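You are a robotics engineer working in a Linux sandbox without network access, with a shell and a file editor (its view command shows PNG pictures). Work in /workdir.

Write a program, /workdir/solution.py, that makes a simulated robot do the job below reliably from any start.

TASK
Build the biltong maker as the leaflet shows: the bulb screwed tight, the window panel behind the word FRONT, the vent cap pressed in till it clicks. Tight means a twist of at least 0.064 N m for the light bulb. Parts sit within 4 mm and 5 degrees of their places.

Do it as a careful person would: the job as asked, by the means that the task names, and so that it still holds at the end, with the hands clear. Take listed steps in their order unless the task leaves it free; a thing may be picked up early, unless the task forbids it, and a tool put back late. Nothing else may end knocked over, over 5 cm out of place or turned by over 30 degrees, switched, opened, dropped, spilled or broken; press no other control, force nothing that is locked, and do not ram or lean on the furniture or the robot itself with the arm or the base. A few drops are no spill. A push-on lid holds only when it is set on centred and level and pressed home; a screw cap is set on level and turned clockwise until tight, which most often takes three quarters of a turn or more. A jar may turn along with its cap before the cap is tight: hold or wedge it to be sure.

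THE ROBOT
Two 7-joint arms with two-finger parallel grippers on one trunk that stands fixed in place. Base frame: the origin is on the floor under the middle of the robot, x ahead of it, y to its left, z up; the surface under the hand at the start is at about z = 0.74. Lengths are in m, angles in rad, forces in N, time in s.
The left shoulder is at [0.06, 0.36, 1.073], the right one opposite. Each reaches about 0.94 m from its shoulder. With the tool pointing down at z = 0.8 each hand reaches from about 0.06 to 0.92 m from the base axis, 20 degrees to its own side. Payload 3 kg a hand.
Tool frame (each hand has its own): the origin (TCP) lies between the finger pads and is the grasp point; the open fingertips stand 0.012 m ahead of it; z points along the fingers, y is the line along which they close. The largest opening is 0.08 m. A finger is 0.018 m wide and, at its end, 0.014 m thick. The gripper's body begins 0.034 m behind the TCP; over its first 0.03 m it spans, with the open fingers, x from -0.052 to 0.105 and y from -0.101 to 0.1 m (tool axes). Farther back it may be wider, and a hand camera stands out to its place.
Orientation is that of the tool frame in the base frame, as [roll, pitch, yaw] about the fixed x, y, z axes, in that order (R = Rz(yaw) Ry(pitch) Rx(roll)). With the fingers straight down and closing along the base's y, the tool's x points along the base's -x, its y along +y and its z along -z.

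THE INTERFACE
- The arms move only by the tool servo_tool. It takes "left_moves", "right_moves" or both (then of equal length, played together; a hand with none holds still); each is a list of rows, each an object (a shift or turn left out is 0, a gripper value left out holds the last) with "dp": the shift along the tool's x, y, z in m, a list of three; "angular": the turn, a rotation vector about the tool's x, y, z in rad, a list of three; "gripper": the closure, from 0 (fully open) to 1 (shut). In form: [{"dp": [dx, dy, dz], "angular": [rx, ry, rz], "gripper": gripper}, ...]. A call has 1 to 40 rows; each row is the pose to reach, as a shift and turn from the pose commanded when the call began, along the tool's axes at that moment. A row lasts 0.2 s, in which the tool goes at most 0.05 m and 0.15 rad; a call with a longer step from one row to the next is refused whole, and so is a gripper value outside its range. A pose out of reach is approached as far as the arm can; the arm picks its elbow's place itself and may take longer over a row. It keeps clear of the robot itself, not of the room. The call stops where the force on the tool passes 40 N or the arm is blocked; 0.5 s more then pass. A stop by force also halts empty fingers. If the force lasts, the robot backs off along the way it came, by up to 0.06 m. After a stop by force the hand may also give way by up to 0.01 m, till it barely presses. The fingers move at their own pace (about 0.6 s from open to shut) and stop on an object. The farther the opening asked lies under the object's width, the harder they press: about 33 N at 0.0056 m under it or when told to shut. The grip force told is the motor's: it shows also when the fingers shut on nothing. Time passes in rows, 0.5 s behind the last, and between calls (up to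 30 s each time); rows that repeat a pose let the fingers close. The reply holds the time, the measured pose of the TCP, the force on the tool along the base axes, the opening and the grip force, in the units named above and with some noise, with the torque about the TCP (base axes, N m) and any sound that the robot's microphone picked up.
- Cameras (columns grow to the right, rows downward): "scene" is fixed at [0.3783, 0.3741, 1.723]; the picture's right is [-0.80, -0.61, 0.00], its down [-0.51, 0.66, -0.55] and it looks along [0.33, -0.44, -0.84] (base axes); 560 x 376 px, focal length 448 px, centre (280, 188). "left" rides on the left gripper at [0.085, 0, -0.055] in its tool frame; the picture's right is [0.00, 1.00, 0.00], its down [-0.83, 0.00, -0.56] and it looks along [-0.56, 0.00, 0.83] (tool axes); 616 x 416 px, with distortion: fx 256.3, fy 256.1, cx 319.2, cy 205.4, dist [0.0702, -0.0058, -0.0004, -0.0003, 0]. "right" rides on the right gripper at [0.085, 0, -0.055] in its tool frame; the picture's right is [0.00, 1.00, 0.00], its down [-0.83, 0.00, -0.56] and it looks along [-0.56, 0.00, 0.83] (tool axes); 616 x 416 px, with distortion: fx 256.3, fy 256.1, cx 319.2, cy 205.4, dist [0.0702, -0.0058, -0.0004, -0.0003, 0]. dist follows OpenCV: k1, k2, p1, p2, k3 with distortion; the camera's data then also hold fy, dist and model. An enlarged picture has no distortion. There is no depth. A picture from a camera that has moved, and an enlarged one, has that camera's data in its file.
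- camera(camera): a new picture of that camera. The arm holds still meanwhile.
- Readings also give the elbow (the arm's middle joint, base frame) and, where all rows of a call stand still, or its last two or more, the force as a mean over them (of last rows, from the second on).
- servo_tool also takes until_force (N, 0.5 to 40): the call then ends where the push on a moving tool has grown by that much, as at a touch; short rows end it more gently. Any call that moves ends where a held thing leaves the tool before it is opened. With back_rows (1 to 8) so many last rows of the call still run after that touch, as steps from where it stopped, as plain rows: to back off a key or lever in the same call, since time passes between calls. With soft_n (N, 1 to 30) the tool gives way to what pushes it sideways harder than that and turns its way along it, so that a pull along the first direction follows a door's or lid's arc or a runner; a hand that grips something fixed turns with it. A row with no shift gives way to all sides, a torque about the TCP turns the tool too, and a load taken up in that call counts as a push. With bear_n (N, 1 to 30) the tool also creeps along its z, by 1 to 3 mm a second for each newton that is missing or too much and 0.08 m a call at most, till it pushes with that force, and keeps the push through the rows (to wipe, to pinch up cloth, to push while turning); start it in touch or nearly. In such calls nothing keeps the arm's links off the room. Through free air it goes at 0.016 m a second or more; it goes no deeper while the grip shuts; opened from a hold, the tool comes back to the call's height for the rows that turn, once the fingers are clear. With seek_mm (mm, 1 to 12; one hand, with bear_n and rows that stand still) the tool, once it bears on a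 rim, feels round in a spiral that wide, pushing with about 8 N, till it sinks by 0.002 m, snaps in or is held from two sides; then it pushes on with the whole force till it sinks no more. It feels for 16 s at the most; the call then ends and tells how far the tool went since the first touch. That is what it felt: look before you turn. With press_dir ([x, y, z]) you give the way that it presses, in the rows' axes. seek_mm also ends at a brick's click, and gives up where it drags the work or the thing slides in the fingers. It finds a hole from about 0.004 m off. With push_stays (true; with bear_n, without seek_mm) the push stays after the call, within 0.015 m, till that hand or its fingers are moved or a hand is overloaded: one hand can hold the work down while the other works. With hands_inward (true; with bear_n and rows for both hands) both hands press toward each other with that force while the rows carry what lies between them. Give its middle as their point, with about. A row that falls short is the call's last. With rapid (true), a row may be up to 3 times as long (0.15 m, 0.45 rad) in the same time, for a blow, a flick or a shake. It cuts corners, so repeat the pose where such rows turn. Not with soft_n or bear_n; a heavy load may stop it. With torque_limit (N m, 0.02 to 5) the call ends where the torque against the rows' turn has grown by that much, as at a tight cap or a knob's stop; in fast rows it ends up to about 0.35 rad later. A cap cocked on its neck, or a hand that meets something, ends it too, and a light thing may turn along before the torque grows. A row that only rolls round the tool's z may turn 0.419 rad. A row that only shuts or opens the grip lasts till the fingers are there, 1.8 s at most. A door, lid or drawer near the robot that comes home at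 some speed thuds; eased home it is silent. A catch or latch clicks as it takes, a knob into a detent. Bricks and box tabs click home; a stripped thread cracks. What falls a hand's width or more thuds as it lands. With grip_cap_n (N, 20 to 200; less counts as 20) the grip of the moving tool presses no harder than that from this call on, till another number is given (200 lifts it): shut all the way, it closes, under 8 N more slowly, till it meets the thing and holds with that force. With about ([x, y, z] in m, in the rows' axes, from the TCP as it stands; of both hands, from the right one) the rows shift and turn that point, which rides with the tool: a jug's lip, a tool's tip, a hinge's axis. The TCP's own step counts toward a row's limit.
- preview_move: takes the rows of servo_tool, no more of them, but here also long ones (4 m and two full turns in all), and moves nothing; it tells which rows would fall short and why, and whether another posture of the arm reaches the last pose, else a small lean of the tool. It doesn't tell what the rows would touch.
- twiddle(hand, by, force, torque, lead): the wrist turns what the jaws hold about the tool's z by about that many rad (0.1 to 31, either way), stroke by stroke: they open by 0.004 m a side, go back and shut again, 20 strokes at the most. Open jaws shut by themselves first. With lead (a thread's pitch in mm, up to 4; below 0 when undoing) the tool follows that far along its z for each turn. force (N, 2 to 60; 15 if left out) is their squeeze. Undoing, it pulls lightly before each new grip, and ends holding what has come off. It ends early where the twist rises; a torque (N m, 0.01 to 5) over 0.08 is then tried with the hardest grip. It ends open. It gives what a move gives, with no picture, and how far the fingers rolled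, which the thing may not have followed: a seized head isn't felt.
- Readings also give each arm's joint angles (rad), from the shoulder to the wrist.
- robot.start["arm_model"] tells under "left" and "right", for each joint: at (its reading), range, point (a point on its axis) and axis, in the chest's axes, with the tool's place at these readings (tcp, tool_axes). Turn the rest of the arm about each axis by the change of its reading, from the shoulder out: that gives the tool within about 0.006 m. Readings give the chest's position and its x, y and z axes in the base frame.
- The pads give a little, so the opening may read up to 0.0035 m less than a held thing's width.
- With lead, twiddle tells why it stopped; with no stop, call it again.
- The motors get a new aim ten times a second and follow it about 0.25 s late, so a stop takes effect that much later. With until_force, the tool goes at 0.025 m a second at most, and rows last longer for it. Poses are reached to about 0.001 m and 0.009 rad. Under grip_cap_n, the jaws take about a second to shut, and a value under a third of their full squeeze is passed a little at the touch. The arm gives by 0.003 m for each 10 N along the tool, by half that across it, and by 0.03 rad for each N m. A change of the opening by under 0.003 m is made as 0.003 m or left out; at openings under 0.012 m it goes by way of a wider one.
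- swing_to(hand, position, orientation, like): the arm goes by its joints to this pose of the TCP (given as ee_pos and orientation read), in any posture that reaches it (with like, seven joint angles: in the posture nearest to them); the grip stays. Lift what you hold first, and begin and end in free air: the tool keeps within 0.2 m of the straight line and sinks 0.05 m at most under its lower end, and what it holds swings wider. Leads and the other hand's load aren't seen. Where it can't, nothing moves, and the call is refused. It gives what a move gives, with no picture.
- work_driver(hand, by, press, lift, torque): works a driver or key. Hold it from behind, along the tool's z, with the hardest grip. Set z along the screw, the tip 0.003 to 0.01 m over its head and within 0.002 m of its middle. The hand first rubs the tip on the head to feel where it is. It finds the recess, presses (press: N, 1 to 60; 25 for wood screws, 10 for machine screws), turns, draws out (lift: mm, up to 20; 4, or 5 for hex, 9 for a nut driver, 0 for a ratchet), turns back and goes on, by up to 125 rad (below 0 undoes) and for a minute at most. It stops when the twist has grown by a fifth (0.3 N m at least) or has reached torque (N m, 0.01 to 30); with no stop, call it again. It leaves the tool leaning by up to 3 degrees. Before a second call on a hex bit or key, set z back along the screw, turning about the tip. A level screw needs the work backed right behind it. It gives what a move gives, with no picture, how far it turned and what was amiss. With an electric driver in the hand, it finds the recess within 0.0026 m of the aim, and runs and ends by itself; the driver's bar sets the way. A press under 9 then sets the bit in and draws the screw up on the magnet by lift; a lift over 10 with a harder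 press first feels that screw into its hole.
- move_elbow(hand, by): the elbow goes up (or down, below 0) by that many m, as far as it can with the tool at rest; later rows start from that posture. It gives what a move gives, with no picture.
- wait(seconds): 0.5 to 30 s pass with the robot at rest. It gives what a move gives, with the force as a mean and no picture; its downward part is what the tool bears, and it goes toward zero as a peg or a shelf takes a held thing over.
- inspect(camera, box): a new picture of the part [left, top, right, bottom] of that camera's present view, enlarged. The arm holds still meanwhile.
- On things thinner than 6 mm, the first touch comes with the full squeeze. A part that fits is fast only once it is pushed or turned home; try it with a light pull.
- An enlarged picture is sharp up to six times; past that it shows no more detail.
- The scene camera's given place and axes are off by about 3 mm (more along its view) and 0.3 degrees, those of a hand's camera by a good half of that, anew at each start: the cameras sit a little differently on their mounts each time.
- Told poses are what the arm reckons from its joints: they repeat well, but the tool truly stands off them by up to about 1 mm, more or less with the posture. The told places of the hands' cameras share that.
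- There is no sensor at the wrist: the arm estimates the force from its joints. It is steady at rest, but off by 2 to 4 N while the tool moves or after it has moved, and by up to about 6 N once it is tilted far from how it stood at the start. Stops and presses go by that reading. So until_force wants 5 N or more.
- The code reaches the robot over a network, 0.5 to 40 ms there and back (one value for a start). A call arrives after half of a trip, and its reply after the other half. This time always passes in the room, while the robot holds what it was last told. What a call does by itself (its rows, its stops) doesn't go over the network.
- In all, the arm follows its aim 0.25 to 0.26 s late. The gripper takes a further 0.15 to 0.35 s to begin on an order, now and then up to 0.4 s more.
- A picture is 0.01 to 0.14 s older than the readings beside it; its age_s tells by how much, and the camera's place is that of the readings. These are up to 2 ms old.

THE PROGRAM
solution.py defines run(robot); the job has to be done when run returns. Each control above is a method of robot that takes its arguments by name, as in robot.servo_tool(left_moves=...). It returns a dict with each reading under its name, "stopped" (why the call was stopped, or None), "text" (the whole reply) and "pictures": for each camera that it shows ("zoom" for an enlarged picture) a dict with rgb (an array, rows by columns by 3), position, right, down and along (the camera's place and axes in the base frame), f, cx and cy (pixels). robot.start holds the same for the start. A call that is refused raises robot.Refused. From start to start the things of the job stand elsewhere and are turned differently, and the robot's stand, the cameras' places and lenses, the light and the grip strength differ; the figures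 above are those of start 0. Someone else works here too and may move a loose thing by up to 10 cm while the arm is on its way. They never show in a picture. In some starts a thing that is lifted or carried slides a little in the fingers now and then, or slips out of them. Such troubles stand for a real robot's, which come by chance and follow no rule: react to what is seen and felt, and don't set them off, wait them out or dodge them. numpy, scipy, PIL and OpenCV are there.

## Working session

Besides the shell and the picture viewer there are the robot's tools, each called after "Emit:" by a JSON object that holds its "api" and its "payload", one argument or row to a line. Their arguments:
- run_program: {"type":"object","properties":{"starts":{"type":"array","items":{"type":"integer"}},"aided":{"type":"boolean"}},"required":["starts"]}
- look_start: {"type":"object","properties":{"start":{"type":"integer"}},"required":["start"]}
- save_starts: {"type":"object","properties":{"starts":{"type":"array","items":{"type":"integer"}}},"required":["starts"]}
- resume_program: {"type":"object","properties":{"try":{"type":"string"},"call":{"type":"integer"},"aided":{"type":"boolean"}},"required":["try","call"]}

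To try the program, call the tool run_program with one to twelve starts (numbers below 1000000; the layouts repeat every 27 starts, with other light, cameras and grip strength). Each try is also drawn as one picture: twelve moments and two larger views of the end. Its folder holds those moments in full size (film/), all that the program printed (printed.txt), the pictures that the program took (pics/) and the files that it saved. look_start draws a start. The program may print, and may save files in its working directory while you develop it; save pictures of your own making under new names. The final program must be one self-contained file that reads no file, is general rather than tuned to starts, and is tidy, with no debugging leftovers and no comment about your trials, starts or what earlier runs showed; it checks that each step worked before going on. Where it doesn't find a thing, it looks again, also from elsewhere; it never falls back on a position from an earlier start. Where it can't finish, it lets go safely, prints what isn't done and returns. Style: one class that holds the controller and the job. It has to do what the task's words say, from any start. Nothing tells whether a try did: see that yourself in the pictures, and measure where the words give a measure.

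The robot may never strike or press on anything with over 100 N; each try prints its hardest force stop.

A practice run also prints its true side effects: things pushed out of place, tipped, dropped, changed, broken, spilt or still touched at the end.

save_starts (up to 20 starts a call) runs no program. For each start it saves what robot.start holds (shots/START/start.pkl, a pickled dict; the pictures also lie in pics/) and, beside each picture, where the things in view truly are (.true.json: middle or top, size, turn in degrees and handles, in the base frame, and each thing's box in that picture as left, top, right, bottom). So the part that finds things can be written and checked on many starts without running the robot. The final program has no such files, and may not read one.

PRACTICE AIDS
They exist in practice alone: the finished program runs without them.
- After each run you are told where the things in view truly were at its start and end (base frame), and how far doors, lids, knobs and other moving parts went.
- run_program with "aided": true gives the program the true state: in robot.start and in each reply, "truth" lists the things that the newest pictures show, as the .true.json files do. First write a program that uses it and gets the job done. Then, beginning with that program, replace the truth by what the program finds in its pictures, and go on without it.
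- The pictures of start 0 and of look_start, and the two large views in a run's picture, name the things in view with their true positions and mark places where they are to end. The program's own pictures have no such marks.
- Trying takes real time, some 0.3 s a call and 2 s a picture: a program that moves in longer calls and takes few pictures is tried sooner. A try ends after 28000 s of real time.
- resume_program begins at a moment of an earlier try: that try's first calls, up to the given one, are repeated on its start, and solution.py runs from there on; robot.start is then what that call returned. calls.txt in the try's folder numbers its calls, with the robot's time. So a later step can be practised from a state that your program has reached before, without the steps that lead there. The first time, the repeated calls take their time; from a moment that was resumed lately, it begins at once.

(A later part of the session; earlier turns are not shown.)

```bash
cd /workdir && python3 -m py_compile solution.py && echo compiled && grep -nE "open\(|np\.load|pickle|imwrite|truth|\.save\(" solution.py; grep -nE "^class |^def run|^import|^from" solution.py; sed -n 1,30p solution.py; tail -60 solution.py
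```

```text
compiled
7:from functools import partial
8:from itertools import groupby, product
9:from types import SimpleNamespace
11:import cv2
12:import numpy as np
13:from scipy.spatial.transform import Rotation
1201:class Builder:
2367:def run(robot):
"""Builds the biltong maker: bulb, drip pan, four panels, three rods, lid and vent cap.

Parts are found by matching their shapes to pictures from the hand cameras. While one hand
holds a part over its place, the other looks at both, and the offset seen is taken out.
Lengths are in metres and angles in degrees unless a name says otherwise.
"""
from functools import partial
from itertools import groupby, product
from types import SimpleNamespace

import cv2
import numpy as np
from scipy.spatial.transform import Rotation

HANDS = ("left", "right")
OTHER = {"left": "right", "right": "left"}
SIDE = {"left": 1, "right": -1}

# The robot.
UPPER_ARM, FOREARM, WRIST_OFFSET, WRIST_TO_TCP = 0.3266, 0.3928, 0.088, 0.207
FOREARM_BEND = np.arctan2(0.0825, 0.384)
ROLL_INWARD, ROLL_OUTWARD = 209.0, 119.0
OPEN, FINGERTIP = 0.08, 0.012
DOWN = np.diag([-1.0, 1.0, -1.0, 1.0])
CAMERA = np.array([[0, -0.8285, -0.56, 0.085],
                   [1, 0, 0, 0],
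                   [0, -0.56, 0.8285, -0.055],
                   [0, 0, 0, 1]])
MOUNT_ERROR = np.r_[0.0013, 0.0013, 0.0025, np.radians([0.15, 0.15, 0.15])]
VIEW_ERROR = np.r_[0.0006, 0.0006, 0.0006, np.radians([0.05, 0.05, 0.05])]

    def steps(self):
        """The steps in the leaflet's order, each with its name and the kind of part it fetches."""
        return [("set the bulb in", self.set_bulb, "bulb"),
                ("screw the bulb tight", self.tighten_bulb, None),
                ("lay the drip pan on", self.lay_pan, "pan"),
                ("stand the back panel in", self.stand_wide, "back"),
                ("stand the window panel in", self.stand_wide, "window"),
                *(("stand a gauze panel in", partial(self.stand_gauze, end=end), "gauze")
                  for end in (-1, 1)),
                *[("hang a rod", self.hang_rod, "rod")] * 3,
                ("put the lid on", self.put_lid, "lid"),
                ("set the vent cap in", self.set_cap, "cap"),
                ("press the vent cap till it clicks", self.press_cap, None)]

    def loose(self, kind):
        """The part of this kind that is to be fetched next."""
        parts = self.rods_by_distance() if kind == "rod" else self.all_of(kind)
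        return next((part for part in parts if part.seat is None), None)

    def succeeds(self, action, *arguments):
        try:
            action(*arguments)
        except (RuntimeError, ValueError, self.robot.Refused) as trouble:
            print(f"Trouble: {trouble}.")
            return False
        return True

    def attempt(self, step, part):
        """Does a step, looking the table over anew after each mishap; tells whether it got done."""
        for count in range(ATTEMPTS):
            if count and step != self.survey and not self.succeeds(self.find_again, part):
                continue
            if self.succeeds(step, *([part] if part else [])):
                return True
        self.let_go()
        return False

    def let_go(self):
        """Sets down whatever is still held."""
        for hand in HANDS:
            if self.held[hand] and not self.succeeds(self.put_back, hand) and self.held[hand]:
                self.succeeds(self.set_down, hand)

    def build(self):
        to_do = self.steps()
        self.rise()
        if self.attempt(self.survey, None):
            for step, part in self.preparations():
                self.attempt(step, part)
            while to_do and self.attempt(to_do[0][1], self.loose(to_do[0][2])):
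                to_do.pop(0)
        for hand in HANDS:
            self.succeeds(self.park, hand)
        left = ", ".join(name for name, _, _ in to_do)
        print(f"Not done: {left}." if left else "The biltong maker is built.")


def run(robot):
    Builder(robot).build()
```

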